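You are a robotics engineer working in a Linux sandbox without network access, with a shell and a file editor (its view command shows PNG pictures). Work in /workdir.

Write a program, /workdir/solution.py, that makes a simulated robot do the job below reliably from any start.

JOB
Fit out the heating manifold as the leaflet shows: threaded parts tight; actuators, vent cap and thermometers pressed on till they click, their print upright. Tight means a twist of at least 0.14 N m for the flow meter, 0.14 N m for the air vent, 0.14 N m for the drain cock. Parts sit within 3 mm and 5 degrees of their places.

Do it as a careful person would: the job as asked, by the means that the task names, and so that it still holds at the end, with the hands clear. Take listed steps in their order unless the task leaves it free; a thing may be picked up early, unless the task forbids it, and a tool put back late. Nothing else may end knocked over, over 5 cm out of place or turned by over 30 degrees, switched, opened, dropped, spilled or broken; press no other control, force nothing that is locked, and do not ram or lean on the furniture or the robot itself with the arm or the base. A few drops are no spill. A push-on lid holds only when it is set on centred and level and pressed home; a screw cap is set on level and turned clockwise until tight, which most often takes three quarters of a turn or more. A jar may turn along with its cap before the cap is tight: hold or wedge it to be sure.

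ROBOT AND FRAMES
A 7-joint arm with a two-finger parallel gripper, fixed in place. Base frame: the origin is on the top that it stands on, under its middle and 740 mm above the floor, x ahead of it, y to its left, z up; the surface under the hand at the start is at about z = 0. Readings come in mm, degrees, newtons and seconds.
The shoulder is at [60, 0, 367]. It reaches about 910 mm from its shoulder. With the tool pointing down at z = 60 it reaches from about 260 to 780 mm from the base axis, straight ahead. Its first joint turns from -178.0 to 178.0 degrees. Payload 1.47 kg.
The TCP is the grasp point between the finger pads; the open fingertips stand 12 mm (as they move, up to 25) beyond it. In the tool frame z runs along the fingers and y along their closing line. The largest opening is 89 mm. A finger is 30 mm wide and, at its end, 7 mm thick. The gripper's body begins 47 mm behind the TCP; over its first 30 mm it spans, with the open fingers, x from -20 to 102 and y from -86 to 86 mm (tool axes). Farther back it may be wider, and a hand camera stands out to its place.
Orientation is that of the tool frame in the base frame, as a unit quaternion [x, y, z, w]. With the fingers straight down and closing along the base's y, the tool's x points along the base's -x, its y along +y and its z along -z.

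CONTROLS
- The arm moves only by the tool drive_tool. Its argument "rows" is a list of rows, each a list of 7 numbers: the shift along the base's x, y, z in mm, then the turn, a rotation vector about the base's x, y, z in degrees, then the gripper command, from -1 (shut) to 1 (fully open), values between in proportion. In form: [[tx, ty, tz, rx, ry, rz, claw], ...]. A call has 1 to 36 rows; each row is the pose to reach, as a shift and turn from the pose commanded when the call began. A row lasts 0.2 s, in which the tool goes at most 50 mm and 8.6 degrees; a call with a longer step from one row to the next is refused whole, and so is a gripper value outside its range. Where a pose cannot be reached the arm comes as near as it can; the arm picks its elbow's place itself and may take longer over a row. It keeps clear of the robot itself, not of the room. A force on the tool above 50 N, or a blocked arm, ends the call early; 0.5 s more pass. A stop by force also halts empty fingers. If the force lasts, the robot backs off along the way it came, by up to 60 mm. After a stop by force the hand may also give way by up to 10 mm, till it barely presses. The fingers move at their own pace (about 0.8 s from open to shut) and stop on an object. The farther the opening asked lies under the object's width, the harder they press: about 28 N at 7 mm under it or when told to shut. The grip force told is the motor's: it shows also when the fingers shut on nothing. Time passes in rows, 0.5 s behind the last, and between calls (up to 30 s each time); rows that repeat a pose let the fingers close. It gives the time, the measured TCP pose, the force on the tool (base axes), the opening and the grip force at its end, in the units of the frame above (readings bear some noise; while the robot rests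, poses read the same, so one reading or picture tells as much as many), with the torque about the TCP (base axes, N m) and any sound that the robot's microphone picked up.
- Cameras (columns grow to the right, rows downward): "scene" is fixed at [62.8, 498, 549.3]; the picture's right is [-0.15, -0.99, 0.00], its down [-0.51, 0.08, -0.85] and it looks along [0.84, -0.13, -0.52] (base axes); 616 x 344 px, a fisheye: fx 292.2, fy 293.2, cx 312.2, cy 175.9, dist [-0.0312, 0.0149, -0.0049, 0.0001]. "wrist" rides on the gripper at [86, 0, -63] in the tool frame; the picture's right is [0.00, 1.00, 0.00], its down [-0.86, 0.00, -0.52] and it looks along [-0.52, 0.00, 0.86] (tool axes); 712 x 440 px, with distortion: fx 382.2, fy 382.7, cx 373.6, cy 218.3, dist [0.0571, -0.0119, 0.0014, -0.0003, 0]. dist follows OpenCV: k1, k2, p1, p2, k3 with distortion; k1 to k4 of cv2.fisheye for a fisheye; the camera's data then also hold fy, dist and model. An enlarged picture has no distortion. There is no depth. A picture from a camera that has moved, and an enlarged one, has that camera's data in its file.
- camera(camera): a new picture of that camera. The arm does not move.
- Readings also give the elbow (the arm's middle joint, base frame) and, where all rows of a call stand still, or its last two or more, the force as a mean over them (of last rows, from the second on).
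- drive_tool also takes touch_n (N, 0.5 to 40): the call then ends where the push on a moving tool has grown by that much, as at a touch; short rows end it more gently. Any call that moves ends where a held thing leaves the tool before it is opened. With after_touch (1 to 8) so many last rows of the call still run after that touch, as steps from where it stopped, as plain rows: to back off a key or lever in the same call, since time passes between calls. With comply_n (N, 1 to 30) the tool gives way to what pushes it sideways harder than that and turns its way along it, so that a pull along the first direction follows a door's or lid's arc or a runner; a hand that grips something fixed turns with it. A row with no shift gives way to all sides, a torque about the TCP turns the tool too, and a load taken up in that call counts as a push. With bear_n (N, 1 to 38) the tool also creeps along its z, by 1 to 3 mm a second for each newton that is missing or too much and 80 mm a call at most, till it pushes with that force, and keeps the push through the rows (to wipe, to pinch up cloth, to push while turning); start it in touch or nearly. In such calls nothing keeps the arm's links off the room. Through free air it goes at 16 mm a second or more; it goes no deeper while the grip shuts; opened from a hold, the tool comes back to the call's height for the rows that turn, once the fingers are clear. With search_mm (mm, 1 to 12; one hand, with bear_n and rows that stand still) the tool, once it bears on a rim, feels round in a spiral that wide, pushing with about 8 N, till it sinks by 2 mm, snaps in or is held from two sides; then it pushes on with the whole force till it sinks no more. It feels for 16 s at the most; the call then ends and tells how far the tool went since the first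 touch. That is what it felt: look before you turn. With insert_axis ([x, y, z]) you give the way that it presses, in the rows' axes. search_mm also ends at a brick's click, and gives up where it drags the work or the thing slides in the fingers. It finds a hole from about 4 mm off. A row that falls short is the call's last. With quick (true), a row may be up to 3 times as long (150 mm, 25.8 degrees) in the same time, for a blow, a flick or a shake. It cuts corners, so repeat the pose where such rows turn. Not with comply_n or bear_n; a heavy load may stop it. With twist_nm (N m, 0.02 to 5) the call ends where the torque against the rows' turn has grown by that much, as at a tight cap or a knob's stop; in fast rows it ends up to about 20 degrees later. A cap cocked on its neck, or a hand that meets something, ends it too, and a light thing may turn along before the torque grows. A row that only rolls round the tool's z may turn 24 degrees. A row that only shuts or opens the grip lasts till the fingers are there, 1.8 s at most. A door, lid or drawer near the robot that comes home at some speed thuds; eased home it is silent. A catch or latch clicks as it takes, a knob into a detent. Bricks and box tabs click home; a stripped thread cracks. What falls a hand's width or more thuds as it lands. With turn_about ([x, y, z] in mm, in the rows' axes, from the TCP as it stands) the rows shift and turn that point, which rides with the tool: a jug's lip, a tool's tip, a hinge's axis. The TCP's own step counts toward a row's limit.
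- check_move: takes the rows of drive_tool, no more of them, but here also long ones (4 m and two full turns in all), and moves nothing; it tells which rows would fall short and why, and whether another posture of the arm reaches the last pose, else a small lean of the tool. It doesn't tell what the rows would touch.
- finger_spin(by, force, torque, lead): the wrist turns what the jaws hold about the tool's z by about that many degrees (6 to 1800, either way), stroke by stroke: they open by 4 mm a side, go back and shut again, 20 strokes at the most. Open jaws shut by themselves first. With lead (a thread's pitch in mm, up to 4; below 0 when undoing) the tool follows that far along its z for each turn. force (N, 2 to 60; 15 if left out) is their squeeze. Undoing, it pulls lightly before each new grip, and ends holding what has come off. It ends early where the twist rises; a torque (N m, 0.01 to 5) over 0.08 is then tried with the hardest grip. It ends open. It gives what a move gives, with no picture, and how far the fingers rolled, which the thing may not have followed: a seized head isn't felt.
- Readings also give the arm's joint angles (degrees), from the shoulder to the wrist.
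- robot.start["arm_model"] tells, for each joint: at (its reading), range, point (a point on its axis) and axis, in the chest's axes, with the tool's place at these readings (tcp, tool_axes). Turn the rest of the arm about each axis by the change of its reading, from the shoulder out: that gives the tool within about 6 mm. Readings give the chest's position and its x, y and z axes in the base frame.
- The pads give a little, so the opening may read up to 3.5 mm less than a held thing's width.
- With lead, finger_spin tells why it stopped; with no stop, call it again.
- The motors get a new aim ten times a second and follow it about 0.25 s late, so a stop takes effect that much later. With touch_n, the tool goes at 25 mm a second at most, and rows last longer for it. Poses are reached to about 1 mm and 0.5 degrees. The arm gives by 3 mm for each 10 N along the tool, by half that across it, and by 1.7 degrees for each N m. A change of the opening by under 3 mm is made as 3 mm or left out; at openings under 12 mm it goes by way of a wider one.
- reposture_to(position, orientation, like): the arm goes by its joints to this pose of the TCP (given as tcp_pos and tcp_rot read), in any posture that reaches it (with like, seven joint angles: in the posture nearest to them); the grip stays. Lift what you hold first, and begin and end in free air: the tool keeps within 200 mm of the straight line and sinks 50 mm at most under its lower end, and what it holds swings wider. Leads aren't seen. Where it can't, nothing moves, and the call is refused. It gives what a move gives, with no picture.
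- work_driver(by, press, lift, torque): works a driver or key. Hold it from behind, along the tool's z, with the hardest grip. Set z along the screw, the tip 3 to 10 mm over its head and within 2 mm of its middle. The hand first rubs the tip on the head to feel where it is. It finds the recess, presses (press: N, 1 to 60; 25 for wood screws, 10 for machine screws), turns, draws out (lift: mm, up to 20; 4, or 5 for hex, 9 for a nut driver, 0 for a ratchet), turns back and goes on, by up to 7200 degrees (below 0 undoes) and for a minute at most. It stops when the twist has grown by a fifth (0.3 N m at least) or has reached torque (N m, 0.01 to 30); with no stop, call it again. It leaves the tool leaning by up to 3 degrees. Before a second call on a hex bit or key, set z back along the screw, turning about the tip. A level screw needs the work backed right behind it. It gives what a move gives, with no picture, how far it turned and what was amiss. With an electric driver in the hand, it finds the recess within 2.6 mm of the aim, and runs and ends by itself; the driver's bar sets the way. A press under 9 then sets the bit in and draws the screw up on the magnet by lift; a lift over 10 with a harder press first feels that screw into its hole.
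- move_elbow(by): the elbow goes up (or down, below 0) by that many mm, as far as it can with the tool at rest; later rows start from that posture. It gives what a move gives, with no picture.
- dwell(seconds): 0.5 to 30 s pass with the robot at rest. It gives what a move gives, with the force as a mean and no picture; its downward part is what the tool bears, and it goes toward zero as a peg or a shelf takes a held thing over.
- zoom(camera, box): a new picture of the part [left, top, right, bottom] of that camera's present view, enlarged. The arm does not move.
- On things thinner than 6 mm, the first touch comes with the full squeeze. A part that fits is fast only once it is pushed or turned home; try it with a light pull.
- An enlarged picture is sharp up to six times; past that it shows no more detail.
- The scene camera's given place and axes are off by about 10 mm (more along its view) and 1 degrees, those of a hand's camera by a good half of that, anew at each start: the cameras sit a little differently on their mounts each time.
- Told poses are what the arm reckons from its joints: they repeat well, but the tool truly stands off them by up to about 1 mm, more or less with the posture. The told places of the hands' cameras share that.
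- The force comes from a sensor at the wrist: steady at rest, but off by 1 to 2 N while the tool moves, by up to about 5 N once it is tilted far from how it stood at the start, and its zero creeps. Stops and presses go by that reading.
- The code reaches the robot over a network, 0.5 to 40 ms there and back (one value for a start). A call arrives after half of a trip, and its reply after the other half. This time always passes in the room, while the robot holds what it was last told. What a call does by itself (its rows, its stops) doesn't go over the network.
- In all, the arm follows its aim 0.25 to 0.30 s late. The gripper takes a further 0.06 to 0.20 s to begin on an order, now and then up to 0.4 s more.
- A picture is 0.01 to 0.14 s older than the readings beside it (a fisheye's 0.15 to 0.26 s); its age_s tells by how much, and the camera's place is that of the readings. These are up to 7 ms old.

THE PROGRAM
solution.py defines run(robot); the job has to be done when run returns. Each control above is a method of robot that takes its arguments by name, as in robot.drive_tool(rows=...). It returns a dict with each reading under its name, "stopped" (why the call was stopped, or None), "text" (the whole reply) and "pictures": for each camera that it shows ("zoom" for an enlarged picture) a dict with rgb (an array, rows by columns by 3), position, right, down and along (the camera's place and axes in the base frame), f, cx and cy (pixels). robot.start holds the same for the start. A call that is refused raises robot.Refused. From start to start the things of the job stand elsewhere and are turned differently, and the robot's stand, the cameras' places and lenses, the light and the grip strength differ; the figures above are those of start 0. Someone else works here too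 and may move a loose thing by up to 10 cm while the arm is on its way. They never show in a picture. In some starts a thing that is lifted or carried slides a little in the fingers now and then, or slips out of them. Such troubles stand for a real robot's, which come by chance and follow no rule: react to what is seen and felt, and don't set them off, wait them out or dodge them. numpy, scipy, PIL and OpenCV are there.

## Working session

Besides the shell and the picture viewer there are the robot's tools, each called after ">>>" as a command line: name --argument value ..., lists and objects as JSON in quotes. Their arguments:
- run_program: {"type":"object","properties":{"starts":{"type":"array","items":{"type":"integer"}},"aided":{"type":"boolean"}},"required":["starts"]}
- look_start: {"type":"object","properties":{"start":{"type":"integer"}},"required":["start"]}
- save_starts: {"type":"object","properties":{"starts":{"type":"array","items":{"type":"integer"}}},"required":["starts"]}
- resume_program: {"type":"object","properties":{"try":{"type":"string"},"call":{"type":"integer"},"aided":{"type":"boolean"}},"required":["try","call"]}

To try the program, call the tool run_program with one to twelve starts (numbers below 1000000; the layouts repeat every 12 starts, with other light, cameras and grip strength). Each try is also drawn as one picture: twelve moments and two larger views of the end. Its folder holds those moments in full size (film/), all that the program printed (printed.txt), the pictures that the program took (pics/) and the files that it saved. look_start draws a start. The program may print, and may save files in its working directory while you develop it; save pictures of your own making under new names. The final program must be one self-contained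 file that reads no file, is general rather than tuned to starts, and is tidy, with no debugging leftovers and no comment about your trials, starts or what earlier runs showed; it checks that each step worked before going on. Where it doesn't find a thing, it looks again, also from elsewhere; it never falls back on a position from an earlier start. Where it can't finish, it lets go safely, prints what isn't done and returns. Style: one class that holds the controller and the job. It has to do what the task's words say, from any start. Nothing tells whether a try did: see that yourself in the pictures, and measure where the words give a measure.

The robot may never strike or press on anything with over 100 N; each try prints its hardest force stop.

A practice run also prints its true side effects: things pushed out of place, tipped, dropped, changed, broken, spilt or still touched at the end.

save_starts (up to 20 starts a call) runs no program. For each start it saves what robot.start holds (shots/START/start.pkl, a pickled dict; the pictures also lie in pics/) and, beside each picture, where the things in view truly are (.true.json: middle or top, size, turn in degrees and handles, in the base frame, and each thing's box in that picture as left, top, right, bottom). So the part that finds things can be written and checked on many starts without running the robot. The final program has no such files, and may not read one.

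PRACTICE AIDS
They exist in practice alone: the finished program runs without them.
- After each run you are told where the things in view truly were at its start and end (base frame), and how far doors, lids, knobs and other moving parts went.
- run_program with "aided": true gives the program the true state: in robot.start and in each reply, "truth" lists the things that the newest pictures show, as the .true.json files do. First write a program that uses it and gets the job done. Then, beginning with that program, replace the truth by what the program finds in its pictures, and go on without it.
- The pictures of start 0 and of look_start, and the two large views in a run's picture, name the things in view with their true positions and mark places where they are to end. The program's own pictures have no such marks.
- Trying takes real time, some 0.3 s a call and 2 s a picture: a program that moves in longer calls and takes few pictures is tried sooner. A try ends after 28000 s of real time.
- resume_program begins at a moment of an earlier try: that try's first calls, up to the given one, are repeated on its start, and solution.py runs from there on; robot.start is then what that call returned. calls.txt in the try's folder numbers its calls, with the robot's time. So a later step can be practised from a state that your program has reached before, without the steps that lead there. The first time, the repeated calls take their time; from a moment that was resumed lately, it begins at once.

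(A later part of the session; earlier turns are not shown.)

```bash
cd /workdir; cat dev/a_geo.py
```

```text
"""Fits out the heating manifold with one arm and its wrist camera.

Lengths are in mm and angles in degrees.  A part's pose is the middle of its foot and the direction
of its axis.  The manifold's frame has x from the blue bar to the red one and y along the bars,
towards the ball valves.
"""
from functools import lru_cache
from itertools import chain, product
from types import SimpleNamespace as Record

import cv2
import numpy as np
from scipy.optimize import least_squares
from scipy.spatial.transform import Rotation

X, Y, Z = np.eye(3)


# ---------------------------------------------------------------- rotations

def unit(v):
    v = np.asarray(v, float)
    return v / np.maximum(np.linalg.norm(v, axis=-1, keepdims=True), 1e-12)


def turn(vector):
    """Rotation matrix of a rotation vector in degrees."""
    return Rotation.from_rotvec(vector, degrees=True).as_matrix()


def turn_between(a, b):
    """Rotation vector in degrees that takes orientation a to orientation b."""
    return Rotation.from_matrix(b @ a.T).as_rotvec(degrees=True)


def angle(a, b):
    return np.degrees(np.arccos(np.clip(unit(a) @ unit(b), -1, 1)))


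def heading(degrees):
    return np.array([np.cos(np.radians(degrees)), np.sin(np.radians(degrees)), 0])


def bearing(v):
    return np.degrees(np.arctan2(v[1], v[0]))


def frame_along(z):
    """Some right-handed frame whose third axis is z."""
    x = unit(np.cross(Y if abs(z[1]) < 0.9 else X, z))
    return np.c_[x, np.cross(z, x), z]


def tool_down(yaw, pitch=0):
    """Fingers down with the camera on the side of bearing yaw; a positive pitch lifts the camera."""
    return turn(Z * yaw) @ np.diag([1.0, -1, -1]) @ turn(Y * pitch)


def about_y(a):
    c, s, o, z = np.cos(a), np.sin(a), np.ones_like(a), np.zeros_like(a)
    return np.stack([c, z, s, z, o, z, -s, z, c], -1).reshape(*np.shape(a), 3, 3)


def about_z(a):
    c, s, o, z = np.cos(a), np.sin(a), np.ones_like(a), np.zeros_like(a)
    return np.stack([c, -s, z, s, c, z, z, z, o], -1).reshape(*np.shape(a), 3, 3)


# ---------------------------------------------------------------- the arm

SHOULDER = np.array([60.0, 0, 367])
UPPER_ARM = np.array([52.5, 0, 293])
FOREARM = np.array([-77.5, 0, 342.5])
WRIST_TO_TCP = np.array([-76, 0, 246.8])
FLANGE = np.diag([-1.0, -1, 1])
JOINT_LOW = np.array([-170, -108, -170, 32, -171, -85, -170])
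JOINT_HIGH = np.array([170, 108, 170, 178, 171, 118, 170])
FULL_OPENING = 88.9

UPPER_SPHERES = np.array([[0, 0, 90, 62], [0, 0, 150, 56], [15, 0, 210, 56], [52, 35, 293, 54], [52, -35, 293, 54]])
FOREARM_SPHERES = np.array([[-55, 0, 45, 60], [-77, 0, 110, 48], [-77, 0, 170, 46], [-77, 0, 225, 48], [-77, 0, 280, 54]])
WRIST_SPHERES = np.array([[0, 28, 0, 44], [0, -28, 0, 44], [-38, 0, 0, 44], [-76, 0, 5, 43], [-76, 0, 45, 42], [-76, 0, 80, 41]])


def link_frames(q):
    """Orientation and origin of upper arm, forearm, wrist and tool; q may be a stack of postures."""
    q = np.radians(q).T
    upper = about_z(q[0]) @ about_y(q[1]) @ about_z(q[2])
    fore = upper @ about_y(q[3])
    wrist = fore @ about_z(q[4]) @ about_y(q[5])
    elbow_at = SHOULDER + upper @ UPPER_ARM
    wrist_at = elbow_at + fore @ FOREARM
    return [(upper, SHOULDER + 0 * elbow_at), (fore, elbow_at), (wrist, wrist_at),
            (wrist @ about_z(q[6]) @ FLANGE, wrist_at + wrist @ WRIST_TO_TCP)]


def postures(pos, rot, step=2.5):
    """All postures that reach a tool pose, in closed form, for a sweep of the last joint."""
    q7 = np.radians(np.arange(JOINT_LOW[6], JOINT_HIGH[6], step))
    wrist = rot @ FLANGE @ about_z(-q7)
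    reach = pos - wrist @ WRIST_TO_TCP - SHOULDER
    a, b = np.linalg.norm(UPPER_ARM), np.linalg.norm(FOREARM)
    found = []
    with np.errstate(invalid='ignore'):
        bend = np.arccos(((reach ** 2).sum(1) - a * a - b * b) / (2 * a * b))
        q4 = bend + np.arctan2(UPPER_ARM[0], UPPER_ARM[2]) - np.arctan2(FOREARM[0], FOREARM[2])
        in_fore = about_y(-q4) @ UPPER_ARM + FOREARM
        in_wrist = np.einsum('nij,ni->nj', wrist, reach)
        spread = np.arccos(in_fore[:, 2] / np.hypot(in_wrist[:, 0], in_wrist[:, 2]))
        for side in (1, -1):
            q6 = (np.arctan2(-in_wrist[:, 0], in_wrist[:, 2]) + side * spread + np.pi) % (2 * np.pi) - np.pi
            rolled = wrist @ about_y(-q6)
            local = np.einsum('nij,ni->nj', rolled, reach) / in_fore[:, :1]
            q5 = np.arctan2(-local[:, 1], local[:, 0])
            upper = rolled @ about_z(-q5) @ about_y(-q4)
            for s in (1, -1):
                found.append(np.c_[np.arctan2(s * upper[:, 1, 2], s * upper[:, 0, 2]), s * np.arccos(upper[:, 2, 2]),
                                   np.arctan2(s * upper[:, 2, 1], -s * upper[:, 2, 0]), q4, q5, q6, q7])
        q = np.degrees(np.vstack(found))
        return q[((q > JOINT_LOW) & (q < JOINT_HIGH)).all(1)]


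def follow(q, pos, rot):
    """The posture that the arm drifts into when it drives from q to a nearby tool pose, or None."""
    q = np.array(q, float)
    for _ in range(40):
        (upper, _), (fore, elbow), (wrist, wrist_at), (tool, tcp) = link_frames(q)
        error = np.r_[(pos - tcp) / 300, np.radians(turn_between(tool, rot))]
        if np.abs(error).max() < 1e-3:
            return q if ((q > JOINT_LOW - 3) & (q < JOINT_HIGH + 3)).all() else None
        axes = np.array([Z, heading(q[0] + 90), upper[:, 2], upper[:, 1], fore[:, 2], wrist[:, 1], tool[:, 2]])
        points = np.array([SHOULDER, SHOULDER, SHOULDER, elbow, wrist_at, wrist_at, tcp])
        jacobian = np.r_[np.cross(axes, tcp - points).T / 300, axes.T]
        change = np.degrees(jacobian.T @ np.linalg.solve(jacobian @ jacobian.T + 1e-4 * np.eye(6), error))
        q += change * min(1, 8 / np.abs(change).max())
    return None


def awkwardness(q):
    """How far postures are from an elbow-up one with room in every joint."""
    elbow = link_frames(q)[1][1]
    limits = np.maximum(0, 22 - np.minimum(q - JOINT_LOW, JOINT_HIGH - q)).sum(-1)
    return (0.25 * (660 - elbow[..., 2]) + 0.35 * np.abs(q[..., 2]) + 0.2 * np.abs(q[..., 4])
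            + 0.1 * np.abs(q[..., 6]) + 1.5 * limits + 1.5 * np.maximum(0, 20 - np.abs(q[..., 5])))


def fingertip(opening):
    """How far the fingertips stand beyond the TCP."""
    return np.sqrt(55 ** 2 - (opening / 2 - 9) ** 2) - 29.9


@lru_cache(maxsize=None)
def hand_spheres(opening):
    """Fingers, linkage, body and camera as spheres (x, y, z, radius) in the tool frame."""
    finger = [(x, 3.5, 3.5, 3.5) for x in (-11.5, -5.75, 0, 5.75, 11.5)]
    finger += [(x, out, 0.4, 0.5) for x in (-14.6, 14.6) for out in (0.4, 6.6)]
    finger += [(x, out, back, 0.5) for x in (-14.6, 14.6) for out in (0.4, 13.6) for back in (7.4, 18, 29, 40)]
    finger += [(x, 13.6, 7.4, 0.5) for x in (-7, 0, 7)]
    finger += [(x, 7, back, 7) for back in (14, 21, 28, 35, 42) for x in (-8, 0, 8)]
    finger += [(x, out, back, 14) for out, back in ((8, 54), (22, 66), (38, 77), (34, 93)) for x in (-3, 3)]
    spheres = [(x, side * (opening / 2 + out), fingertip(opening) - back, r)
               for x, out, back, r in finger for side in (1, -1)]
    spheres += [(0, y, -66, 20) for y in (-32, -16, 0, 16, 32)] + [(0, y, -92, 30) for y in (-24, 0, 24)]
    spheres += [(0, 14, -125, 40), (0, -14, -125, 40), (-42, 0, -92, 26), (-42, 0, -115, 26)]
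    spheres += [(90, 0, -78, 28), (68, 0, -102, 14), (48, 0, -118, 14)]
    return np.array(spheres)


# ---------------------------------------------------------------- solids and clearance

def box(middle, half, rot=np.eye(3)):
    return np.r_[middle, np.ravel(rot), half, 0]


def cylinder(foot, axis, low, high, radius):
    return np.r_[foot + axis * (low + high) / 2, frame_along(axis).ravel(), radius, radius, (high - low) / 2, 1]


# The column is taken as wide as the berth that the arm's controller gives it.
ROBOT_STAND = [box([4, 42, 86], [142, 177, 19]), cylinder(np.zeros(3), Z, 0, 70, 115),
               cylinder(SHOULDER * [1, 1, 0], Z, 100, 138, 84), cylinder(SHOULDER * [1, 1, 0], Z, 100, 310, 68),
               cylinder(np.array([-100.0, 172, 0]), Z, 100, 760, 42), box([-88, 178, 820], [65, 65, 65])]


def clearance(solids, points, radii, cap=40):
    """Least gap, up to cap, between the solids and each set of spheres in points[set, sphere]."""
    solids = np.asarray(solids)
    flat = points.reshape(-1, 3)
    reach = np.broadcast_to(radii, points.shape[:-1]).ravel()
    gaps = np.full(len(flat), float(cap))
    low, high = flat.min(0) - radii.max() - cap, flat.max(0) + radii.max() + cap
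    extent = np.einsum('nij,nj->ni', np.abs(solids[:, 3:12].reshape(-1, 3, 3)), solids[:, 12:15])
    for solid in solids[((solids[:, :3] + extent > low) & (solids[:, :3] - extent < high)).all(1)]:
        local = np.abs((flat - solid[:3]) @ solid[3:12].reshape(3, 3))
        if solid[15]:
            local[:, 0], local[:, 1] = np.hypot(local[:, 0], local[:, 1]), -1e3
        a, b, c = (local - solid[12:15]).T
        outside = np.sqrt(np.maximum(a, 0) ** 2 + np.maximum(b, 0) ** 2 + np.maximum(c, 0) ** 2)
        np.minimum(gaps, outside + np.minimum(np.maximum(np.maximum(a, b), c), 0) - reach, out=gaps)
    return gaps.reshape(points.shape[:-1]).min(-1)


def carry_spheres(spheres, rot, pos):
    """Middles of spheres that ride with a stack of frames."""
    return spheres[:, :3] @ np.swapaxes(rot, -1, -2) + pos[..., None, :]


def arm_clearance(solids, q, hand):
    """Least gap of the links to the solids, and of wrist and hand to the arm itself, for each posture."""
    frames, hand = link_frames(q), hand[hand[:, 3] > 10]
    upper, fore, wrist, tool = (carry_spheres(s, *f) for s, f in
                                zip((UPPER_SPHERES, FOREARM_SPHERES, WRIST_SPHERES, hand), frames))
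    radii = np.r_[UPPER_SPHERES[1:, 3], FOREARM_SPHERES[:, 3], WRIST_SPHERES[:, 3]]
    gap = clearance(solids, np.concatenate([upper[:, 1:], fore, wrist], 1), radii)
    joint = SHOULDER + about_z(np.radians(q[:, 0]))[:, None, :, 1] * np.array([[-25.0], [25]])
    near = np.concatenate([joint, upper[:, :3], fore[:, :3]], 1)
    near_radii = np.r_[50, 50, UPPER_SPHERES[:3, 3] - 8, FOREARM_SPHERES[:3, 3] - 4]
    far, far_radii = np.concatenate([wrist, tool], 1), np.r_[WRIST_SPHERES[:, 3], hand[:, 3]]
    apart = np.linalg.norm(near[:, :, None] - far[:, None], axis=-1) - near_radii[:, None] - far_radii
    folded = 4 * (159 - q[:, 3]) + 2.5 * np.maximum(0, 70 - np.abs(q[:, 4]))
    return np.minimum(np.minimum(gap, folded), apart.min((1, 2)))
```

```bash
cd /workdir; sed -n 1,300p dev/b_vis.py
```

```text
# ---------------------------------------------------------------- the parts

TABLE, BRASS, WHITE, DARK, STEEL, RED, BLUE, GREEN, WOOD = range(9)


def thermometer_outline(colour):
    return [(0, 0, STEEL), (0, 3, STEEL), (16, 3, colour), (16, 18.7, colour), (16.8, 19.5, colour),
            (27.7, 19.5, colour), (29, 18.3, colour), (29, 16.9, WHITE), (29, 0, WHITE)]


# outline: (height, radius, material from there on), from the foot outwards and up; nut: heights of the hexagon;
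# marks: (material, height, radius) of the patch to look for; rests: the tilts in which it can come to rest.
KINDS = {
    'flow meter': Record(
        outline=[(0, 0, BRASS), (0, 6.5, BRASS), (1, 7.5, BRASS), (9, 7.5, BRASS), (9, 12, BRASS), (17, 12, BRASS),
                 (17, 10.5, DARK), (28, 10.5, DARK), (29, 9.5, DARK), (29, 7.5, WHITE), (60, 7.5, WHITE),
                 (61, 6.5, WHITE), (61, 0, WHITE)],
        nut=(9, 17), mark=(WHITE, 45, 9), rests=(96, 0)),
    'drain cock': Record(
        outline=[(0, 0, BRASS), (0, 6.5, BRASS), (1, 7.5, BRASS), (9, 7.5, STEEL), (9, 12.5, STEEL), (18, 12.5, STEEL),
                 (43, 12.5, GREEN), (43, 14.3, GREEN), (54, 14.3, GREEN), (55, 13, GREEN), (55, 0, GREEN)],
        nut=(9, 18), mark=(GREEN, 49, 9), rests=(87, 180, 0)),
    'air vent': Record(
        outline=[(0, 0, BRASS), (0, 6.5, BRASS), (1, 7.5, BRASS), (9, 7.5, BRASS), (9, 11, BRASS), (16, 11, BRASS),
                 (21, 16.5, BRASS), (50, 16.5, BRASS), (50, 17.3, BRASS), (55, 17.3, BRASS), (55, 4, BRASS),
                 (63, 4, BRASS), (63, 0, BRASS)],
        nut=(9, 16), mark=(BRASS, 34, 17), rests=(88, 0)),
    'actuator': Record(
        outline=[(8, 0, DARK), (8, 15.5, DARK), (0, 15.5, DARK), (0, 19.5, DARK), (9, 19.5, WHITE), (9, 20, WHITE),
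                 (27, 20, WHITE), (48.5, 20, WHITE), (51, 17, WHITE), (51, 11, BLUE), (53, 10.5, BLUE), (53, 0, BLUE)],
        nut=None, mark=(WHITE, 30, 20), rests=(90, 0, 180)),
    'valve insert': Record(
        outline=[(0, 0, BRASS), (0, 5.6, BRASS), (1.4, 7, BRASS), (15, 7, BRASS), (15, 11, BRASS), (24.1, 11, BRASS),
                 (25, 10.1, BRASS), (25, 1.6, STEEL), (29, 1.6, STEEL), (29, 0, STEEL)],
        nut=None, mark=(BRASS, 20, 11), rests=(0, 74, 90)),
    'lock ring': Record(
        outline=[(0, 10.6, RED), (0, 15.1, RED), (13.5, 15.1, RED), (14, 14.4, RED), (14, 11.9, RED), (12.8, 10.6, RED),
                 (0, 10.6, RED)],
        nut=None, mark=(RED, 8, 16), rests=(0, 90)),
    'vent cap': Record(
        outline=[(8, 0, DARK), (8, 4.3, DARK), (0, 4.3, DARK), (0, 7.5, DARK), (12.2, 7.5, DARK), (14, 6, DARK),
                 (14, 0, DARK)],
        nut=None, mark=(DARK, 9, 7), rests=(0, 90, 180)),
    'red thermometer': Record(outline=thermometer_outline(RED), nut=None, mark=(RED, 24, 30), rests=(0, 42, 90, 180)),
    'blue thermometer': Record(outline=thermometer_outline(BLUE), nut=None, mark=(BLUE, 24, 30), rests=(0, 42, 90, 180)),
}


def length(kind):
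    return max(point[0] for point in KINDS[kind].outline)


def resting(kind, tilt, spots):
    """Feet and axes of a part that rests on the table, for rows of (x, y of its middle, bearing of its axis)."""
    lean, way = np.radians(tilt), np.radians(spots[:, 2])
    axes = np.c_[np.sin(lean) * np.cos(way), np.sin(lean) * np.sin(way), np.full(len(way), np.cos(lean))]
    feet = spots - axes * length(kind) / 2
    feet[:, 2] = max(r * np.sin(lean) - h * np.cos(lean) for h, r, _ in KINDS[kind].outline)
    return feet, axes


def circle(radius, height, degrees):
    """Points of a level circle and its directions there."""
    c, s = np.cos(np.radians(degrees)), np.sin(np.radians(degrees))
    return np.c_[radius * c, radius * s, height + 0 * c], np.c_[-s, c, 0 * c]


@lru_cache(maxsize=None)
def appearance(kind, slope):
    """Coloured spots and edges that a part shows to a camera that is slope degrees off its axis, towards its x."""
    outline, nut, cell = np.array(KINDS[kind].outline, float), KINDS[kind].nut, 0.8
    skin, paint, edges = [], [], []
    for (h0, r0, material), (h1, r1, _) in zip(outline, outline[1:]):
        for share in np.linspace(0, 1, 2 + int(np.hypot(h1 - h0, r1 - r0) / 0.5)):
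            radius = r0 + share * (r1 - r0)
            skin.append(circle(radius, h0 + share * (h1 - h0), np.linspace(0, 360, 2 + int(radius * 13)))[0])
            paint += [material] * len(skin[-1])
        if r0 > 2 and not (nut and nut[0] <= h0 <= nut[1] and r0 > 10.7):
            edges.append(circle(r0, h0, np.arange(0, 360, 170 / r0)))
            if r0 == r1 and abs(h1 - h0) > 4 and 10 < slope < 170:
                heights = np.arange(min(h0, h1) + 1, max(h0, h1), 1.5)
                edges += [(np.c_[0 * heights, side * r0 + 0 * heights, heights], np.tile(Z, (len(heights), 1)))
                          for side in (1, -1)]
    skin, paint, seen = np.vstack(skin), np.array(paint, int), turn(Y * slope)
    middle = Z * length(kind) / 2

    def cells(points):
        return tuple(np.rint((points - middle) @ seen[:, :2] / cell + 56).astype(int).T)

    order = np.argsort(skin @ seen[:, 2])
    front = np.full((113, 113), -1)
    front[cells(skin[order])] = order
    covered = (front >= 0).astype(np.uint8)
    depth = cv2.erode(np.where(covered, skin[front] @ seen[:, 2], -99), np.ones((3, 3)))
    points, ways = (np.vstack(part) for part in zip(*edges))
    shown = (points @ seen[:, 2] > depth[cells(points)] - 1) & (np.abs(ways @ seen[:, 2]) < 0.9)
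    stride = 2 if covered.sum() < 1000 else 3 if covered.sum() < 2000 else 4
    spots = front[::stride, ::stride][front[::stride, ::stride] >= 0]
    gap = cv2.distanceTransform(1 - covered, cv2.DIST_L2, 3)[::stride, ::stride] * cell
    halo = middle + (np.argwhere((gap > 2) & (gap < 5)) * stride - 56) * cell @ seen[:, :2].T
    return Record(spots=np.vstack([skin[spots], halo]), paint=np.r_[paint[spots], [TABLE] * len(halo)],
                  area=(stride * cell) ** 2, edges=points[shown], ways=ways[shown])


# ---------------------------------------------------------------- pictures

def project(view, points):
    local = (points - view.place) @ view.axes
    return local[..., :2] / np.maximum(local[..., 2:], 1) * view.focal + view.centre


def unproject(view, pixels, height):
    """Where the pixels' rays meet a level plane."""
    rays = np.c_[(np.atleast_2d(pixels) - view.centre) / view.focal, np.ones(len(np.atleast_2d(pixels)))] @ view.axes.T
    return view.place + rays * ((height - view.place[2]) / np.minimum(rays[:, 2:], -0.05))


def sample(image, pixels):
    """Values of an image at pixels[row, column]; zero outside."""
    return cv2.remap(image, pixels.astype(np.float32), None, cv2.INTER_LINEAR)


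def soft(x, width):
    return 0.5 + 0.5 * np.tanh(x / width)


def materials(rgb, table_colour):
    """For each material, how well every pixel fits it (-1 to 1), with colours taken relative to the table's."""
    logs = np.log(cv2.GaussianBlur(rgb.astype(np.float32), (0, 0), 0.6) / np.float32(table_colour) + 0.08)
    tones = np.dstack([logs[..., 1], logs[..., 0] - logs[..., 1], logs[..., 1] - logs[..., 2]])
    bare = ((np.hypot(tones[..., 1], tones[..., 2]) < 0.17) & (np.abs(tones[..., 0]) < 0.55)).astype(np.float32)[..., None]
    nearby = cv2.blur(tones * bare, (61, 61)) / (cv2.blur(bare, (61, 61))[..., None] + 0.05)
    light, warm, yellow = np.moveaxis(tones, 2, 0)
    shade, local_warm, local_yellow = np.moveaxis(tones - nearby, 2, 0)
    red = soft(warm - 0.22 - 0.6 * np.maximum(yellow, 0), 0.1)
    green = soft(-warm - 0.45, 0.1) * soft(yellow + 0.2, 0.1)
    blue = soft(-yellow - 0.48, 0.07)
    grey = soft(-local_warm - local_yellow - 0.19, 0.07) * soft(-yellow - 0.06, 0.06) * (1 - green) * (1 - blue)
    glare = soft(light - 0.65, 0.12) * (0.55 + 0.45 * soft(yellow + 0.2, 0.08)) * soft(warm + 0.4, 0.05)
    brass = np.maximum(soft(yellow - 0.2, 0.08) * (1 - red) * (1 - green), glare)
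    table = soft(0.15 - np.hypot(local_warm, local_yellow), 0.05) * soft(0.5 - shade, 0.12)
    white = grey * soft(light - 0.1, 0.2)
    dark = np.maximum(grey * soft(0.3 - shade, 0.2), 0.7 * soft(-0.7 - shade, 0.2) * (1 - red) * (1 - brass))
    wood = soft(light - 0.3, 0.12) * soft(yellow + 0.08, 0.08)
    return 2 * np.stack([table, brass, white, dark, np.maximum(grey, 0.48 * table), red, blue, green, wood]) - 1


def brownish(rgb):
    """The pixels that may be the table's top."""
    pixels = rgb[::4, ::4].reshape(-1, 3) + 1.0
    ratios = pixels[:, :2] / pixels[:, 1:]
    return pixels[((ratios > 1.16) & (ratios < 1.7)).all(1) & (pixels[:, 1] > 45)]


def edge_field(rgb, blur=1.0):
    """Every pixel's edge, with its direction's angle doubled and its strength between 0 and 1."""
    logs = cv2.GaussianBlur(np.log(rgb.astype(np.float32) + 25), (0, 0), blur)
    dx, dy = cv2.Sobel(logs, -1, 1, 0), cv2.Sobel(logs, -1, 0, 1)
    field = np.dstack([(dy * dy - dx * dx).sum(2), -2 * (dx * dy).sum(2)])
    return field / (np.linalg.norm(field, axis=2, keepdims=True) + 0.5)


def colour_fit(view, fits, points, paint):
    """How well the pixel of each point in points[guess, point] fits its paint."""
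    column, row = np.moveaxis(np.rint(project(view, points)).astype(int), -1, 0)
    return fits[paint, np.clip(row, 0, fits.shape[1] - 1), np.clip(column, 0, fits.shape[2] - 1)]


def edge_fit(view, points, ways):
    """How well the picture's edges follow the directions ways at points[guess, point]."""
    pixels = project(view, points)
    dx, dy = np.moveaxis(unit(project(view, points + ways) - pixels), -1, 0)
    field = sample(view.edges, pixels)
    return field[..., 0] * (dx * dx - dy * dy) + field[..., 1] * 2 * dx * dy


def facing(view, kind, feet, axes):
    """A part's appearance in a view, and for each guess at its pose the frame that it rides in."""
    sight = view.place - feet - axes * length(kind) / 2
    across = unit(np.cross(axes, sight) + 1e-6)
    frames = np.stack([np.cross(across, axes), across, axes], 1)
    return appearance(kind, 6 * round(angle(axes[0], sight[0]) / 6)), frames


def part_colour_score(view, fits, kind, feet, axes):
    """For each guess, the area in square mm that agrees with the part less the area that does not."""
    looks, frames = facing(view, kind, feet, axes)
    agree = colour_fit(view, fits, looks.spots @ frames + feet[:, None], looks.paint)
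    return np.where(looks.paint == TABLE, 0.25 * (agree - np.abs(agree)), agree).sum(1) * looks.area


def part_edge_score(view, kind, feet, axes):
    looks, frames = facing(view, kind, feet, axes)
    return edge_fit(view, looks.edges @ frames + feet[:, None], looks.ways @ frames).mean(1)


def climb(score, start, spread, rounds=5, tries=60):
    """Random search for the best score near start; score takes a stack of guesses."""
    random = np.random.default_rng(0)
    best, spread = np.array(start, float), np.array(spread, float)
    for _ in range(rounds):
        guesses = best + spread * np.vstack([0 * best, random.normal(size=(tries, len(best)))])
        scores = score(guesses)
        best, spread = guesses[scores.argmax()], spread * 0.55
    return best, scores.max()


def corners(solid):
    """Points whose hull is the solid."""
    if solid[15]:
        rim = circle(1, 0, np.arange(0, 360, 20))[0]
    else:
        rim = np.array([[1, 1, 0], [1, -1, 0], [-1, -1, 0], [-1, 1, 0]])
    return solid[:3] + np.vstack([rim + Z, rim - Z]) * solid[12:15] @ solid[3:12].reshape(3, 3).T


def cover(view, hulls):
    """Mask of the pixels that the hulls of the point sets cover."""
    mask = np.zeros(view.rgb.shape[:2], np.uint8)
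    for points in hulls:
        depth = (points - view.place) @ view.axes[:, 2] - 10
        ahead = depth > 0
        if not ahead.any():
            continue
        share = (depth[ahead, None] / (depth[ahead, None] - depth[~ahead]))[..., None]
        cut = points[ahead, None] + share * (points[~ahead] - points[ahead, None])
        pixels = project(view, np.vstack([points[ahead], cut.reshape(-1, 3)]))
        cv2.fillConvexPoly(mask, cv2.convexHull(np.rint(pixels).astype(np.int32)), 1)
    return mask > 0


def hand_hulls(opening):
    """Point sets in the tool frame whose hulls take in the fingers and their links."""
    hulls = []
    for side in (1, -1):
        for stations in (((-1, 12.5, -1, 8), (12, 16, -1, 8), (21, 16, -1, 10)),
                         ((21, 16, -1, 18), (46, 16, -1, 20)),
                         ((44, 18, -1, 30), (70, 20, -30, 48), (100, 20, -30, 48))):
            hulls.append(np.array([(x, side * (opening / 2 + y), fingertip(opening) - back)
                                   for back, half, inner, outer in stations for x in (half, -half) for y in (inner, outer)]))
    return hulls


def camera_axes(picture):
    return Rotation.from_matrix(np.c_[picture['right'], picture['down'], picture['along']]).as_matrix()


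def make_view(picture, tool_pos, tool_rot, opening):
    """A picture without its distortion, with the pose of the hand that took it."""
    rgb = picture['rgb']
    focal, centre = np.array([picture['f'], picture.get('fy', picture['f'])]), np.array([picture['cx'], picture['cy']])
    valid = np.ones(rgb.shape[:2], np.uint8)
    if 'dist' in picture:
        lens = np.array([[focal[0], 0, centre[0]], [0, focal[1], centre[1]], [0, 0, 1]])
        maps = cv2.initUndistortRectifyMap(lens, np.array(picture['dist']), None, lens, rgb.shape[1::-1], cv2.CV_32FC1)
        rgb = cv2.remap(rgb, *maps, cv2.INTER_CUBIC, borderMode=cv2.BORDER_REPLICATE)
        valid = cv2.remap(valid, *maps, cv2.INTER_NEAREST)
    valid[[0, -1]] = valid[:, [0, -1]] = 0
    return Record(rgb=rgb, told_focal=focal, centre=centre, valid=valid > 0, tool_pos=tool_pos, tool_rot=tool_rot,
                  opening=opening)


def aim(view, mount):
    """Sets a view's camera from the mount: place, rotation vector and per cent of focal length."""
    view.place = view.tool_pos + view.tool_rot @ mount[:3]
    view.axes = view.tool_rot @ turn(mount[3:6])
    view.focal = view.told_focal * (1 + mount[6] / 100)
    return view


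def develop(view, table_colour):
    """Works out a view's materials and edges, blank where the hand is in the way."""
    clear = view.valid & ~cover(view, [hull @ view.tool_rot.T + view.tool_pos for hull in hand_hulls(view.opening)])
    view.clear = clear
    view.fits = (materials(view.rgb, table_colour) * clear).astype(np.float16)
    view.edges = edge_field(view.rgb) * clear[..., None]
    return view


def peaks(image, blur, least):
    """Pixels (column, row) where the blurred image has a local maximum, the highest first."""
    smooth = cv2.GaussianBlur(image.astype(np.float32), (0, 0), blur)
    rows, columns = np.nonzero((smooth > least) & (smooth >= cv2.dilate(smooth, np.ones((int(2 * blur) | 3,) * 2))))
    kept = []
    for pixel in np.c_[columns, rows][np.argsort(-smooth[rows, columns])[:400]]:
        if all(np.hypot(*(pixel - other)) > 2 * blur for other in kept):
            kept.append(pixel)
    return np.array(kept, float).reshape(-1, 2)


# ---------------------------------------------------------------- the manifold and its surroundings

THREADED, VALVE, WELL = (68, (8.5, 9.2, 12.5, 13)), (72, (7, 8.2, 13.8, 15)), (74, (3.3, 4.4, 7.5))
PORTS = [(np.array([x, y, form[0]], float), form[1])
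         for x, middle in ((48, THREADED), (-48, VALVE))
         for y, form in ((-120, THREADED), (-60, middle), (0, middle), (60, middle), (120, WELL))]
```

```bash
cd /workdir; sed -n 300,570p dev/b_vis.py
```

```text
def carried(places, points, shifted=True):
    """Points of a thing on the table in the base frame, for rows of its (x, y, yaw)."""
    places = np.atleast_2d(places)
    return points @ np.swapaxes(about_z(np.radians(places[:, 2])), 1, 2) + shifted * places[:, None] * [1, 1, 0]


def patch(xs, ys, z, material):
    return [(x, y, z, material) for x in xs for y in ys]


def manifold_spots():
    spots = patch((45, 48, 51), range(152, 188, 3), 67, RED) + patch((-45, -48, -51), range(152, 188, 3), 67, BLUE)
    spots += patch((-58, -48, -38, 38, 48, 58), [y + d for y in (-90, -30, 30, 90) for d in (-6, 6)], 57, STEEL)
    for place, radii in PORTS:
        spots += [(*point, BRASS) for point in place + circle(radii[-1] - 2, 0, np.arange(0, 360, 40))[0]]
    return np.array(spots)


def paint_score(views, spots, places):
    """Mean agreement of coloured spots (x, y, z, material) with the views that see them, for rows of (x, y, yaw)."""
    agree = np.stack([colour_fit(view, view.fits, carried(places, spots[:, :3]), spots[:, 3].astype(int))
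                      for view in views]).astype(float)
    return (agree.sum(0) / np.maximum(np.abs(agree).sum(0), 0.8)).mean(1)


def line_score(views, lines, places):
    """Mean agreement of straight edges, given by their ends, with the views, for rows of (x, y, yaw)."""
    points = np.vstack([np.linspace(a, b, 30) for a, b in lines])
    ways = np.repeat([unit(np.subtract(b, a)) for a, b in lines], 30, 0)
    return sum(edge_fit(view, carried(places, points), carried(places, ways, False)).mean(1) for view in views)


def find_manifold(view):
    """Rough (x, y, yaw) of the manifold from its red and blue handles, or None."""
    spots, found = manifold_spots(), [(None, 0.45)]
    reds, blues = (unproject(view, peaks(view.fits[colour] > 0, 5, 0.25), 67) for colour in (RED, BLUE))
    for red in reds:
        for blue in blues:
            if abs(np.linalg.norm(red - blue) - 96) < 14:
                yaw = bearing(red - blue)
                guess = np.r_[((red + blue) / 2 - 169 * heading(yaw + 90))[:2], yaw]
                found.append(climb(lambda places: paint_score([view], spots, places), guess, (10, 10, 3), 6, 150))
    return max(found, key=lambda item: item[1])[0]


def find_leaflet(views, manifold):
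    """(x, y, yaw) of the leaflet, which stands like a tent behind the manifold, or None."""
    face = [(-96.5 * (1 - share), y, 265 * share, WHITE) for share in (0.02, 0.1, 0.25, 0.5) for y in range(-204, 205, 24)]
    spots = np.array(face + patch((-103, -115), range(-200, 201, 20), 0, TABLE)
                     + patch((-95, -85, -75), (-235, -218, 218, 235), 0, TABLE))
    lines = [((-96.5, -210, 0), (-96.5, 210, 0))] + [((-96.5, y, 0), (0, y, 265)) for y in (-210, 210)]
    guess = manifold + 300 * heading(manifold[2])
    place, score = climb(lambda places: paint_score(views, spots, places), guess, (50, 60, 10), 7, 300)
    return climb(lambda places: line_score(views, lines, places), place, (4, 6, 1), 5, 200)[0] if score > 0.4 else None


def find_holders(views, manifold):
    """(x, y, yaw) of the wooden boards on the table."""
    spots = np.array(patch((-48, -24, 0, 24, 48), range(-82, 83, 18), 14, WOOD)
                     + patch((-66, 66), range(-80, 81, 16), 0, TABLE) + patch(range(-48, 49, 16), (-101, 101), 0, TABLE))
    rim = [(-55, -90, 14), (55, -90, 14), (55, 90, 14), (-55, 90, 14)]
    lines = list(zip(rim, rim[1:] + rim[:1]))
    cells = carried(manifold, np.mgrid[-370:370:10, -590:590:10, 14:15].reshape(3, -1).T)
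    wood = np.max([colour_fit(view, view.fits, cells, WOOD) - np.maximum(colour_fit(view, view.fits, cells, WHITE), 0)
                   for view in views], 0).reshape(74, 118)
    found = []
    for column, row in peaks(wood > 0, 4, 0.5)[:5].astype(int):
        guesses = np.array([[*cells[0, row * 118 + column, :2], yaw] for yaw in range(0, 180, 15)])
        place, score = climb(lambda places: paint_score(views, spots, places),
                             guesses[paint_score(views, spots, guesses).argmax()], (14, 14, 7), 6, 100)
        if score > 0.45:
            found.append(climb(lambda places: line_score(views, lines, places), place, (3, 3, 1.5), 5, 120)[0])
    return found


def placed(place, solids):
    """Solids given in the frame (x, y, yaw) of a thing on the table, in the base frame."""
    rot = turn(Z * place[2])
    return [np.r_[rot @ s[:3] + place * [1, 1, 0], (rot @ s[3:12].reshape(3, 3)).ravel(), s[12:]] for s in solids]


def manifold_solids(place):
    solids = [box([0, y, 2], [96, 14, 2]) for y in (-90, 90)]
    for x in (48, -48):
        solids += [box([x, -3, 38], [19, 150, 18]), box([x, 169, 62], [6, 22, 7])]
        solids += [box([x, y, 10], [19, 14, 10]) for y in (-90, 90)]
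        solids += [cylinder(np.array([x, 0, 38.0]), Y, 146, 197, 19.5)]
        solids += [cylinder(np.array([x, y, 38.0]), -X, 0, 34, 12.8) for y in (-60, 0, 60)]
    solids += [cylinder(port, Z, -20, 0, radii[-1]) for port, radii in PORTS]
    solids += [cylinder(port, Z, -20, -10, 19) for port, radii in PORTS if radii == VALVE[1]]
    return placed(place, solids)


def bench_solids(place):
    """The walls behind and beside the bench that the manifold is screwed to, and what stands at its far end."""
    return placed(place, [box([620, 0, 500], [200, 1200, 500]), box([0, 830, 500], [1200, 200, 500]),
                          box([0, -900, 70], [900, 290, 70]), box([365, -520, 55], [60, 95, 55])])


def leaflet_solids(place):
    faces = [box([side * 48, 0, 132], [4, 212, 143], turn(Y * -20 * side)) for side in (1, -1)]
    return placed(place, faces + [box([0, 0, 70], [40, 210, 70])])


def holder_solid(place):
    return placed(place, [box([0, 0, 8], [56, 91, 8])])[0]


def part_solids(part):
    """Cylinders round a part, the corners of its hexagon included."""
    outline, nut = KINDS[part.kind].outline, KINDS[part.kind].nut
    steps = [(h0, h1, max(r0, r1)) for (h0, r0, _), (h1, r1, _) in zip(outline, outline[1:]) if h1 > h0]
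    bands = []
    for low, high, radius in steps:
        radius *= 1.15 if (low, high) == nut else 1
        if bands and abs(bands[-1][2] - radius) < 1.1:
            bands[-1] = (bands[-1][0], high, max(radius, bands[-1][2]))
        else:
            bands.append((low, high, radius))
    return [cylinder(part.foot, part.axis, *band) for band in bands]


def middle(part):
    return part.foot + part.axis * length(part.kind) / 2


def overlap(a, b):
    """Whether two sightings are too close to be different parts."""
    ends = [part.foot + part.axis * np.linspace(5, length(part.kind) - 5, 5)[:, None] for part in (a, b)]
    widths = [max(point[1] for point in KINDS[part.kind].outline) for part in (a, b)]
    return np.linalg.norm((ends[0][:, None] - ends[1])[..., :2], axis=-1).min() < max(max(widths), 0.6 * sum(widths))


def sighting(view, fits, kind, foot, axis):
    """A part at a pose, with how much of it the view shows and how well."""
    looks, frames = facing(view, kind, foot[None], axis[None])
    agree = colour_fit(view, fits, looks.spots @ frames + foot, looks.paint)[0].astype(float)
    body, shown = looks.paint != TABLE, agree != 0
    groups = [agree[(looks.paint == paint) & shown] for paint in set(looks.paint[body])]
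    match = [group.mean() for group in groups if len(group) > 0.08 * body.sum()] or [-1]
    halo = agree[~body & shown]
    return Record(kind=kind, foot=foot, axis=axis, shown=shown[body].mean(), match=np.mean(match),
                  apart=halo.mean() if len(halo) else 0, score=part_colour_score(view, fits, kind, foot[None], axis[None])[0])


def settle(view, fits, kind, tilt, spot, spread):
    """A sighting of a resting part at the spot near a guess where its edges fit the view best."""
    spot, outline = climb(lambda spots: part_edge_score(view, kind, *resting(kind, tilt, spots)),
                          spot, spread * np.array([1, 1, 3 * bool(tilt % 180)]), 4 + (spread > 1), int(60 * spread ** 1.7))
    (foot,), (axis,) = resting(kind, tilt, spot[None])
    part = sighting(view, fits, kind, foot, axis)
    part.tilt, part.outline = tilt, outline
    part.worth = part.score * (outline + 0.1) ** 2 * (1 if tilt == KINDS[kind].rests[0] else 0.7)
    return part


def parts_at(view, fits, kind, tilt, pixel):
    """Sightings of a part that rests with a tilt and has its mark near a pixel."""
    def score(spots):
        return part_colour_score(view, fits, kind, *resting(kind, tilt, spots))

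    _, height, radius = KINDS[kind].mark
    steps = (-14, -7, 0, 7, 14) if radius > 20 else (-5, 0, 5)
    guesses = []
    for way in range(0, 360, 30) if tilt % 180 else [0]:
        (foot,), (axis,) = resting(kind, tilt, np.array([[0.0, 0, way]]))
        mark = foot + axis * height
        spots = np.r_[(unproject(view, pixel, mark[2])[0] - mark)[:2], way] + [(x, y, 0) for x in steps for y in steps]
        scores = score(spots)
        guesses.append((scores.max(), spots[scores.argmax()]))
    guesses.sort(key=lambda guess: -guess[0])
    other_way = [guess for guess in guesses if angle(heading(guess[1][2]), heading(guesses[0][1][2])) > 100]
    for best, spot in guesses[:1] + other_way[:1]:
        if best > -60 and best >= min(guesses[0][0], 0.6 * guesses[0][0]):
            spot = climb(score, spot, (3, 3, 10 * bool(tilt % 180)), 4, 40)[0]
            (foot,), (axis,) = resting(kind, tilt, spot[None])
            part = sighting(view, fits, kind, foot, axis)
            if part.match > 0.1 and part.shown > 0.45 and part.score > 30:
                yield settle(view, fits, kind, tilt, spot, 0.9)


def find_parts(view, fits, kinds):
    """The parts that a view shows resting on the table."""
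    found = []
    scale = view.focal[0] * max(-view.axes[2, 2], 0.5) / view.place[2]
    for kind in kinds:
        material, _, radius = KINDS[kind].mark
        for pixel in peaks(fits[material] > 0, 0.5 * radius * scale, 2.4 / radius if radius > 20 else 0.18)[:12]:
            for tilt in KINDS[kind].rests:
                found += parts_at(view, fits, kind, tilt, pixel)
    kept = []
    for part in sorted(found, key=lambda part: -part.worth):
        if part.outline > 0.12 and not any(overlap(part, other) for other in kept):
            kept.append(part)
    return [part for part in kept if part.match > 0.25 and part.apart > 0.2 and part.shown > 0.6
            and part.outline > (0.15 if part.kind == 'air vent' else 0.33)]


def find_rim(view, middle, radii, reach):
    """Best middle of level concentric edges within reach of a guess, and how well they show."""
    points, ways = (np.vstack(part) for part in zip(*(circle(r, 0, np.arange(0, 360, 12)) for r in radii)))
    for span in (reach, reach / 8):
        steps = np.linspace(-span, span, 17)
        middles = middle + np.array([(x, y, 0) for x in steps for y in steps])
        scores = edge_fit(view, middles[:, None] + points, ways).mean(1)
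        middle = middles[scores.argmax()]
    return middle, scores.max()


def calibrate(views, mount, place):
    """Refines the camera's mount and the manifold's place together, from the ports' rims in all views."""
    guess = first = np.r_[mount, place]
    ports = np.array([port for port, _ in PORTS])
    for reach in (14, 5, 2):
        sightings = []
        for view in views:
            aim(view, guess[:7])
            seen = []
            for k, port in enumerate(carried(guess[7:], ports)[0]):
                if sample(view.clear.astype(np.float32), project(view, port + circle(16, 0, np.arange(0, 360, 45))[0])[None]).min() > 0.9:
                    middle, score = find_rim(view, port, PORTS[k][1], reach)
                    if score > 0.2:
                        seen.append((k, project(view, middle)))
            if seen:
                sightings.append((view, [k for k, _ in seen], np.array([pixel for _, pixel in seen])))

        def misses(x):
            world = carried(x[7:], ports)[0]
            errors = [(project(aim(view, x[:7]), world[seen]) - pixels).ravel() for view, seen, pixels in sightings]
            return np.concatenate(errors + [(x - first)[:7] / [30, 30, 30, 6, 6, 6, 1]])

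        result = least_squares(misses, guess, loss='cauchy', f_scale=0.7)
        guess = result.x
    for view in views:
        aim(view, guess[:7])
    return guess[:7], guess[7:], int((np.abs(result.fun[:-7]) < 0.7).sum()) // 2


def dial_marks():
    """Points on a dial's ticks and letters and on the blank between them, with the print upright along y."""
    strokes = [(-7.8, -7.4, -4.4, -7.4), (-6.1, -7.4, -6.1, -10.9), (-3.4, -7.3, -3.4, -10.9), (0.4, -7.3, 0.4, -10.9),
               (3.5, -7.3, 3.5, -10.9), (5.2, -7.3, 5.2, -10.9), (0.8, -7.4, 2, -10.7), (3.1, -7.4, 2, -10.7),
               (5.6, -7.4, 7.2, -7.4), (5.6, -9.2, 7.2, -9.2)] + [(-3, y, -0.8, y) for y in (-7.4, -9, -10.7)]
    letters = np.vstack([np.linspace((a, b, 0), (c, d, 0), 4) for a, b, c, d in strokes])
    ticks = np.vstack([circle(r, 0, np.arange(-30, 211, 30))[0] for r in np.linspace(12.8, 15.6, 8)])
    blank = np.vstack([circle(r, 0, np.r_[-15:200:30, 225:316:10])[0] for r in (13.5, 15)])
    return np.vstack([letters, ticks]), blank


def read_dial(view, centre):
    """The bearing in which a level dial's print points up, and how clearly the view shows it."""
    scale = view.focal[0] / np.linalg.norm(view.place - centre)
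    grey = view.rgb[..., 0].astype(np.float32)
    paper = cv2.morphologyEx(grey, cv2.MORPH_CLOSE, np.ones((int(1.6 * scale) | 1,) * 2))
    ink = np.tanh((paper - grey) / (paper + 20) / 0.12) * (paper > 70) * view.clear
    marks, blank = dial_marks()

    def score(guesses, blur):
        image = cv2.GaussianBlur(ink.astype(np.float32), (0, 0), blur * scale)
        dark, light = (sample(image, project(view, centre + guesses[:, None, :3] + points @ about_z(np.radians(-guesses[:, 3]))))
                       for points in (marks, blank))
        return dark.mean(1) - light.mean(1)

    guesses = np.mgrid[-2.5:2.6:0.5, -2.5:2.6:0.5, 0:1, 0:360:2].reshape(4, -1).T
    guess = guesses[score(guesses, 0.35).argmax()]
    guess, clarity = climb(lambda rows: score(rows, 0.15), guess, (0.4, 0.4, 0.8, 1.5), 6, 300)
    return guess[3] + 90, clarity
```

```bash
cd /workdir; cat dev/b_grip.py
```

```text
# ---------------------------------------------------------------- grasps

# width: what the fingers close on, between the heights of band; pad: height of the middle of the grip;
# floor: the fingers stay above it.
GRIPS = {
    'flow meter': Record(width=21, band=(17, 28), pad=24, floor=18.5),
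    'drain cock': Record(width=28.5, band=(43, 54), pad=48, floor=20),
    'air vent': Record(width=34.5, band=(21, 55), pad=46, floor=20),
    'actuator': Record(width=40, band=(9, 48), pad=38, floor=12),
    'valve insert': Record(width=22, band=(15, 24), pad=23, floor=8),
    'lock ring': Record(width=30.3, band=(0, 14), pad=11, floor=3),
    'vent cap': Record(width=15, band=(0, 12), pad=11.5, floor=3),
    'red thermometer': Record(width=39, band=(17, 28), pad=25, floor=17),
    'blue thermometer': Record(width=39, band=(17, 28), pad=25, floor=17),
}
SIDE_GRIPS = {'flow meter': Record(width=15, band=(29, 60), pad=41, floor=31)}
LEANS = (0, 15, 30, 45, 55, 65, 75)
ALL_LEANS = LEANS + (90, 105, 120, 135)
UPRIGHT_FIRST = [(0, 0)] + [(lean, flip) for lean in (15, 30, 45) for flip in (0, 1)]
# A slanted hand follows a part that snaps in with less of a blow than an upright one.
SLANTED_FIRST = sorted(UPRIGHT_FIRST, key=lambda item: -item[0])
TABLE_TOP = box([0, 0, -100], [2000, 2000, 100])
HOVER = 70
SWEEPS = (120, 90, 60, 45, 30, 15)


def hold_of(kind, lean, flip):
    """Tool orientation and position in the part's frame, for a hand that leans off the axis towards x."""
    grip, tilt = SIDE_GRIPS.get(kind, GRIPS[kind]) if lean > 20 else GRIPS[kind], turn(Y * lean)
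    sine, cosine = tilt[0, 2], tilt[2, 2]
    tip = Z * (grip.pad if lean < 90 else np.mean(grip.band)) - 8 * tilt[:, 2]
    if lean < 90:
        tip[2] = max(tip[2], grip.floor + 15 * sine)
    return Record(kind=kind, width=grip.width, band=grip.band, lean=lean, flip=flip,
                  rot=tilt @ tool_down(180 * flip), pos=tip + tilt[:, 2] * fingertip(grip.width))


def touch_of(height, opening, lean, flip):
    """Tool orientation and position in the part's frame for fingertips that rest on it at a height."""
    tilt = turn(Y * lean)
    return Record(lean=lean, rot=tilt @ tool_down(180 * flip), pos=Z * height + tilt @ [-15 * bool(lean), 0, fingertip(opening)])


def contact(hold):
    """The length along which the pads touch a held part."""
    heights = np.arange(*hold.band, 0.5)
    x, _, z = ((heights[:, None] * Z - hold.pos) @ hold.rot).T
    back = fingertip(hold.width) - z
    return 0.5 * ((back > 0.5) & (back < 25) & (np.abs(x) < 14.5)).sum()


def part_frames(axis):
    """Frames of a part with that axis, each with its roll off the one whose x points up."""
    up = Z - axis * axis[2]
    if np.linalg.norm(up) < 0.3:
        return [(frame_along(axis) @ turn(Z * roll), 0) for roll in range(0, 360, 15)]
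    return [(np.c_[unit(up), np.cross(axis, unit(up)), axis] @ turn(Z * roll), roll) for roll in (0, 15, -15, 30, -30)]


def lowest(spheres, rot, pos):
    return (carry_spheres(spheres, rot, pos)[:, 2] - spheres[:, 3]).min()


def off_table(opening, rot, pos):
    """Whether the hand's links and body stay clear of the table."""
    spheres = hand_spheres(opening)
    return lowest(spheres[spheres[:, 3] > 10], rot, pos) > 2


def grasps(part, leans):
    """Ways to close the fingers round a part that keep the hand off the table."""
    lying = abs(part.axis[2]) < 0.95
    for lean in leans:
        for flip in (0, 1) if lean or lying else (0,):
            for frame, roll in part_frames(part.axis):
                hold = hold_of(part.kind, lean, flip)
                rot, fingers = frame @ hold.rot, np.vstack([hand_spheres(hold.width), hand_spheres(hold.width + 14)])
                rise = max(0, 1.5 - lowest(fingers[fingers[:, 3] < 10], rot, part.foot + frame @ hold.pos))
                hold.pos += X * rise / frame[2, 0] if lying else Z * rise / frame[2, 2]
                pos = part.foot + frame @ hold.pos
                if rot[2, 2] < -0.25 and contact(hold) > 4 and off_table(hold.width + 14, rot, pos):
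                    cost = 0.15 * lean + 0.6 * abs(roll) + 1.5 * rise + 5 * max(0, 9 - contact(hold))
                    yield Record(hold=hold, rot=rot, pos=pos, back=-rot[:, 2] * HOVER, cost=cost)


@lru_cache(maxsize=None)
def skin(kind):
    """Points all over a part, in its frame."""
    outline = np.array(KINDS[kind].outline, float)[:, :2]
    rings = np.vstack([np.linspace(a, b, 2 + int(np.linalg.norm(b - a) / 2.5)) for a, b in zip(outline, outline[1:])])
    return np.vstack([circle(radius, height, np.linspace(0, 360, 4 + int(3 * radius)))[0] for height, radius in rings])


def pinch(part, setting):
    """A plain pinch from above, whichever way the part lies, for a setting (yaw, pitch, shift, depth), or None."""
    frame, rot = part_frames(part.axis)[0][0], tool_down(*setting[:2])
    tip = middle(part) + rot @ [setting[2], 0, setting[3]]
    tip += rot[:, 2] * max(0, 1.5 + 15 * abs(rot[2, 0]) - tip[2]) / rot[2, 2]
    points = (part.foot + skin(part.kind) @ frame.T - tip) @ rot
    points = points[(np.abs(points[:, 0]) < 16) & (points[:, 2] < 0.7)]
    if len(points) < 2 or abs(setting[1]) > 50:
        return None
    low, high = points[:, 1].min(), points[:, 1].max()
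    sides = [points[np.abs(points[:, 1] - y) < 0.3][:, ::2] for y in (low, high)]
    bite = min(-side[:, 1].min() for side in sides)
    skew = np.linalg.norm(sides[0][:, None] - sides[1], axis=2).min() / (high - low + 1e-6)
    if bite < 2 or skew > 0.25 or high - low > 76 or max(abs(side[:, 0].mean()) for side in sides) > 12:
        return None
    width = round(high - low)
    pos = tip + rot @ [0, (low + high) / 2, -fingertip(width)]
    hold = Record(kind=part.kind, width=width, lean=None, flip=None, rot=frame.T @ rot, pos=(pos - part.foot) @ frame)
    cost = 30 * skew + 2 * max(0, 6 - bite) + 0.6 * abs(setting[2]) + 0.05 * abs(setting[1]) + 10 * (width < 6)
    return Record(hold=hold, rot=rot, pos=pos, back=-rot[:, 2] * HOVER, cost=cost, setting=setting)


def pinches(part, solids, near=None):
    """The pinches that leave the hand most room: anywhere, or close to a given setting."""
    def merit(setting):
        grasp = pinch(part, setting)
        if grasp is None or not off_table(grasp.hold.width + 6, grasp.rot, grasp.pos):
            return -1000
        return 8 * sweep_gap(solids, hand_spheres(grasp.hold.width + 6), grasp.rot, grasp.pos, grasp.back / 2, 5) - grasp.cost

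    starts = [near]
    if near is None:
        starts = [max((np.array([yaw + by, pitch, shift, depth]) for by in (-15, 0, 15) for shift in (-8, 0, 8)
                       for depth in (-11, -3, 6, 14)), key=merit) for yaw in range(0, 360, 45) for pitch in (0, 20, -20)]
    for start in sorted(starts, key=merit)[-12:]:
        setting, best = climb(lambda rows: np.array([merit(row) for row in rows]), start, (8, 6, 4, 3), 4, 25)
        if best > -1000:
            yield pinch(part, setting)


def held_spheres(hold):
    """Spheres in the tool frame that take in a held part."""
    spheres = []
    for band in part_solids(Record(kind=hold.kind, foot=np.zeros(3), axis=Z)):
        radius, half = band[12], band[14]
        size = max(min(radius, half), 3)
        rim = circle(radius - size, 0, np.arange(0, 360, 45))[0] if radius > size + 1 else np.zeros((1, 3))
        for height in np.linspace(size - half, half - size, int(half / size + 0.5)) if half > size else [0]:
            spheres += [(*((band[:3] + Z * height + point - hold.pos) @ hold.rot), size) for point in rim]
    return np.array(spheres)


def sweep_gap(solids, spheres, rot, pos, way, cap=12):
    """Least gap of spheres that ride with the tool while it shifts from pos by way."""
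    stops = pos + np.linspace(0, 1, 2 + int(np.linalg.norm(way) / 14))[:, None] * way
    return clearance(solids, carry_spheres(spheres, rot, stops), spheres[:, 3], cap).min()


def beside(solids, foot):
    """The solids without those that a part with its foot there stands on or in."""
    return solids[np.linalg.norm(solids[:, :2] - foot[:2], axis=1) > 4]
```

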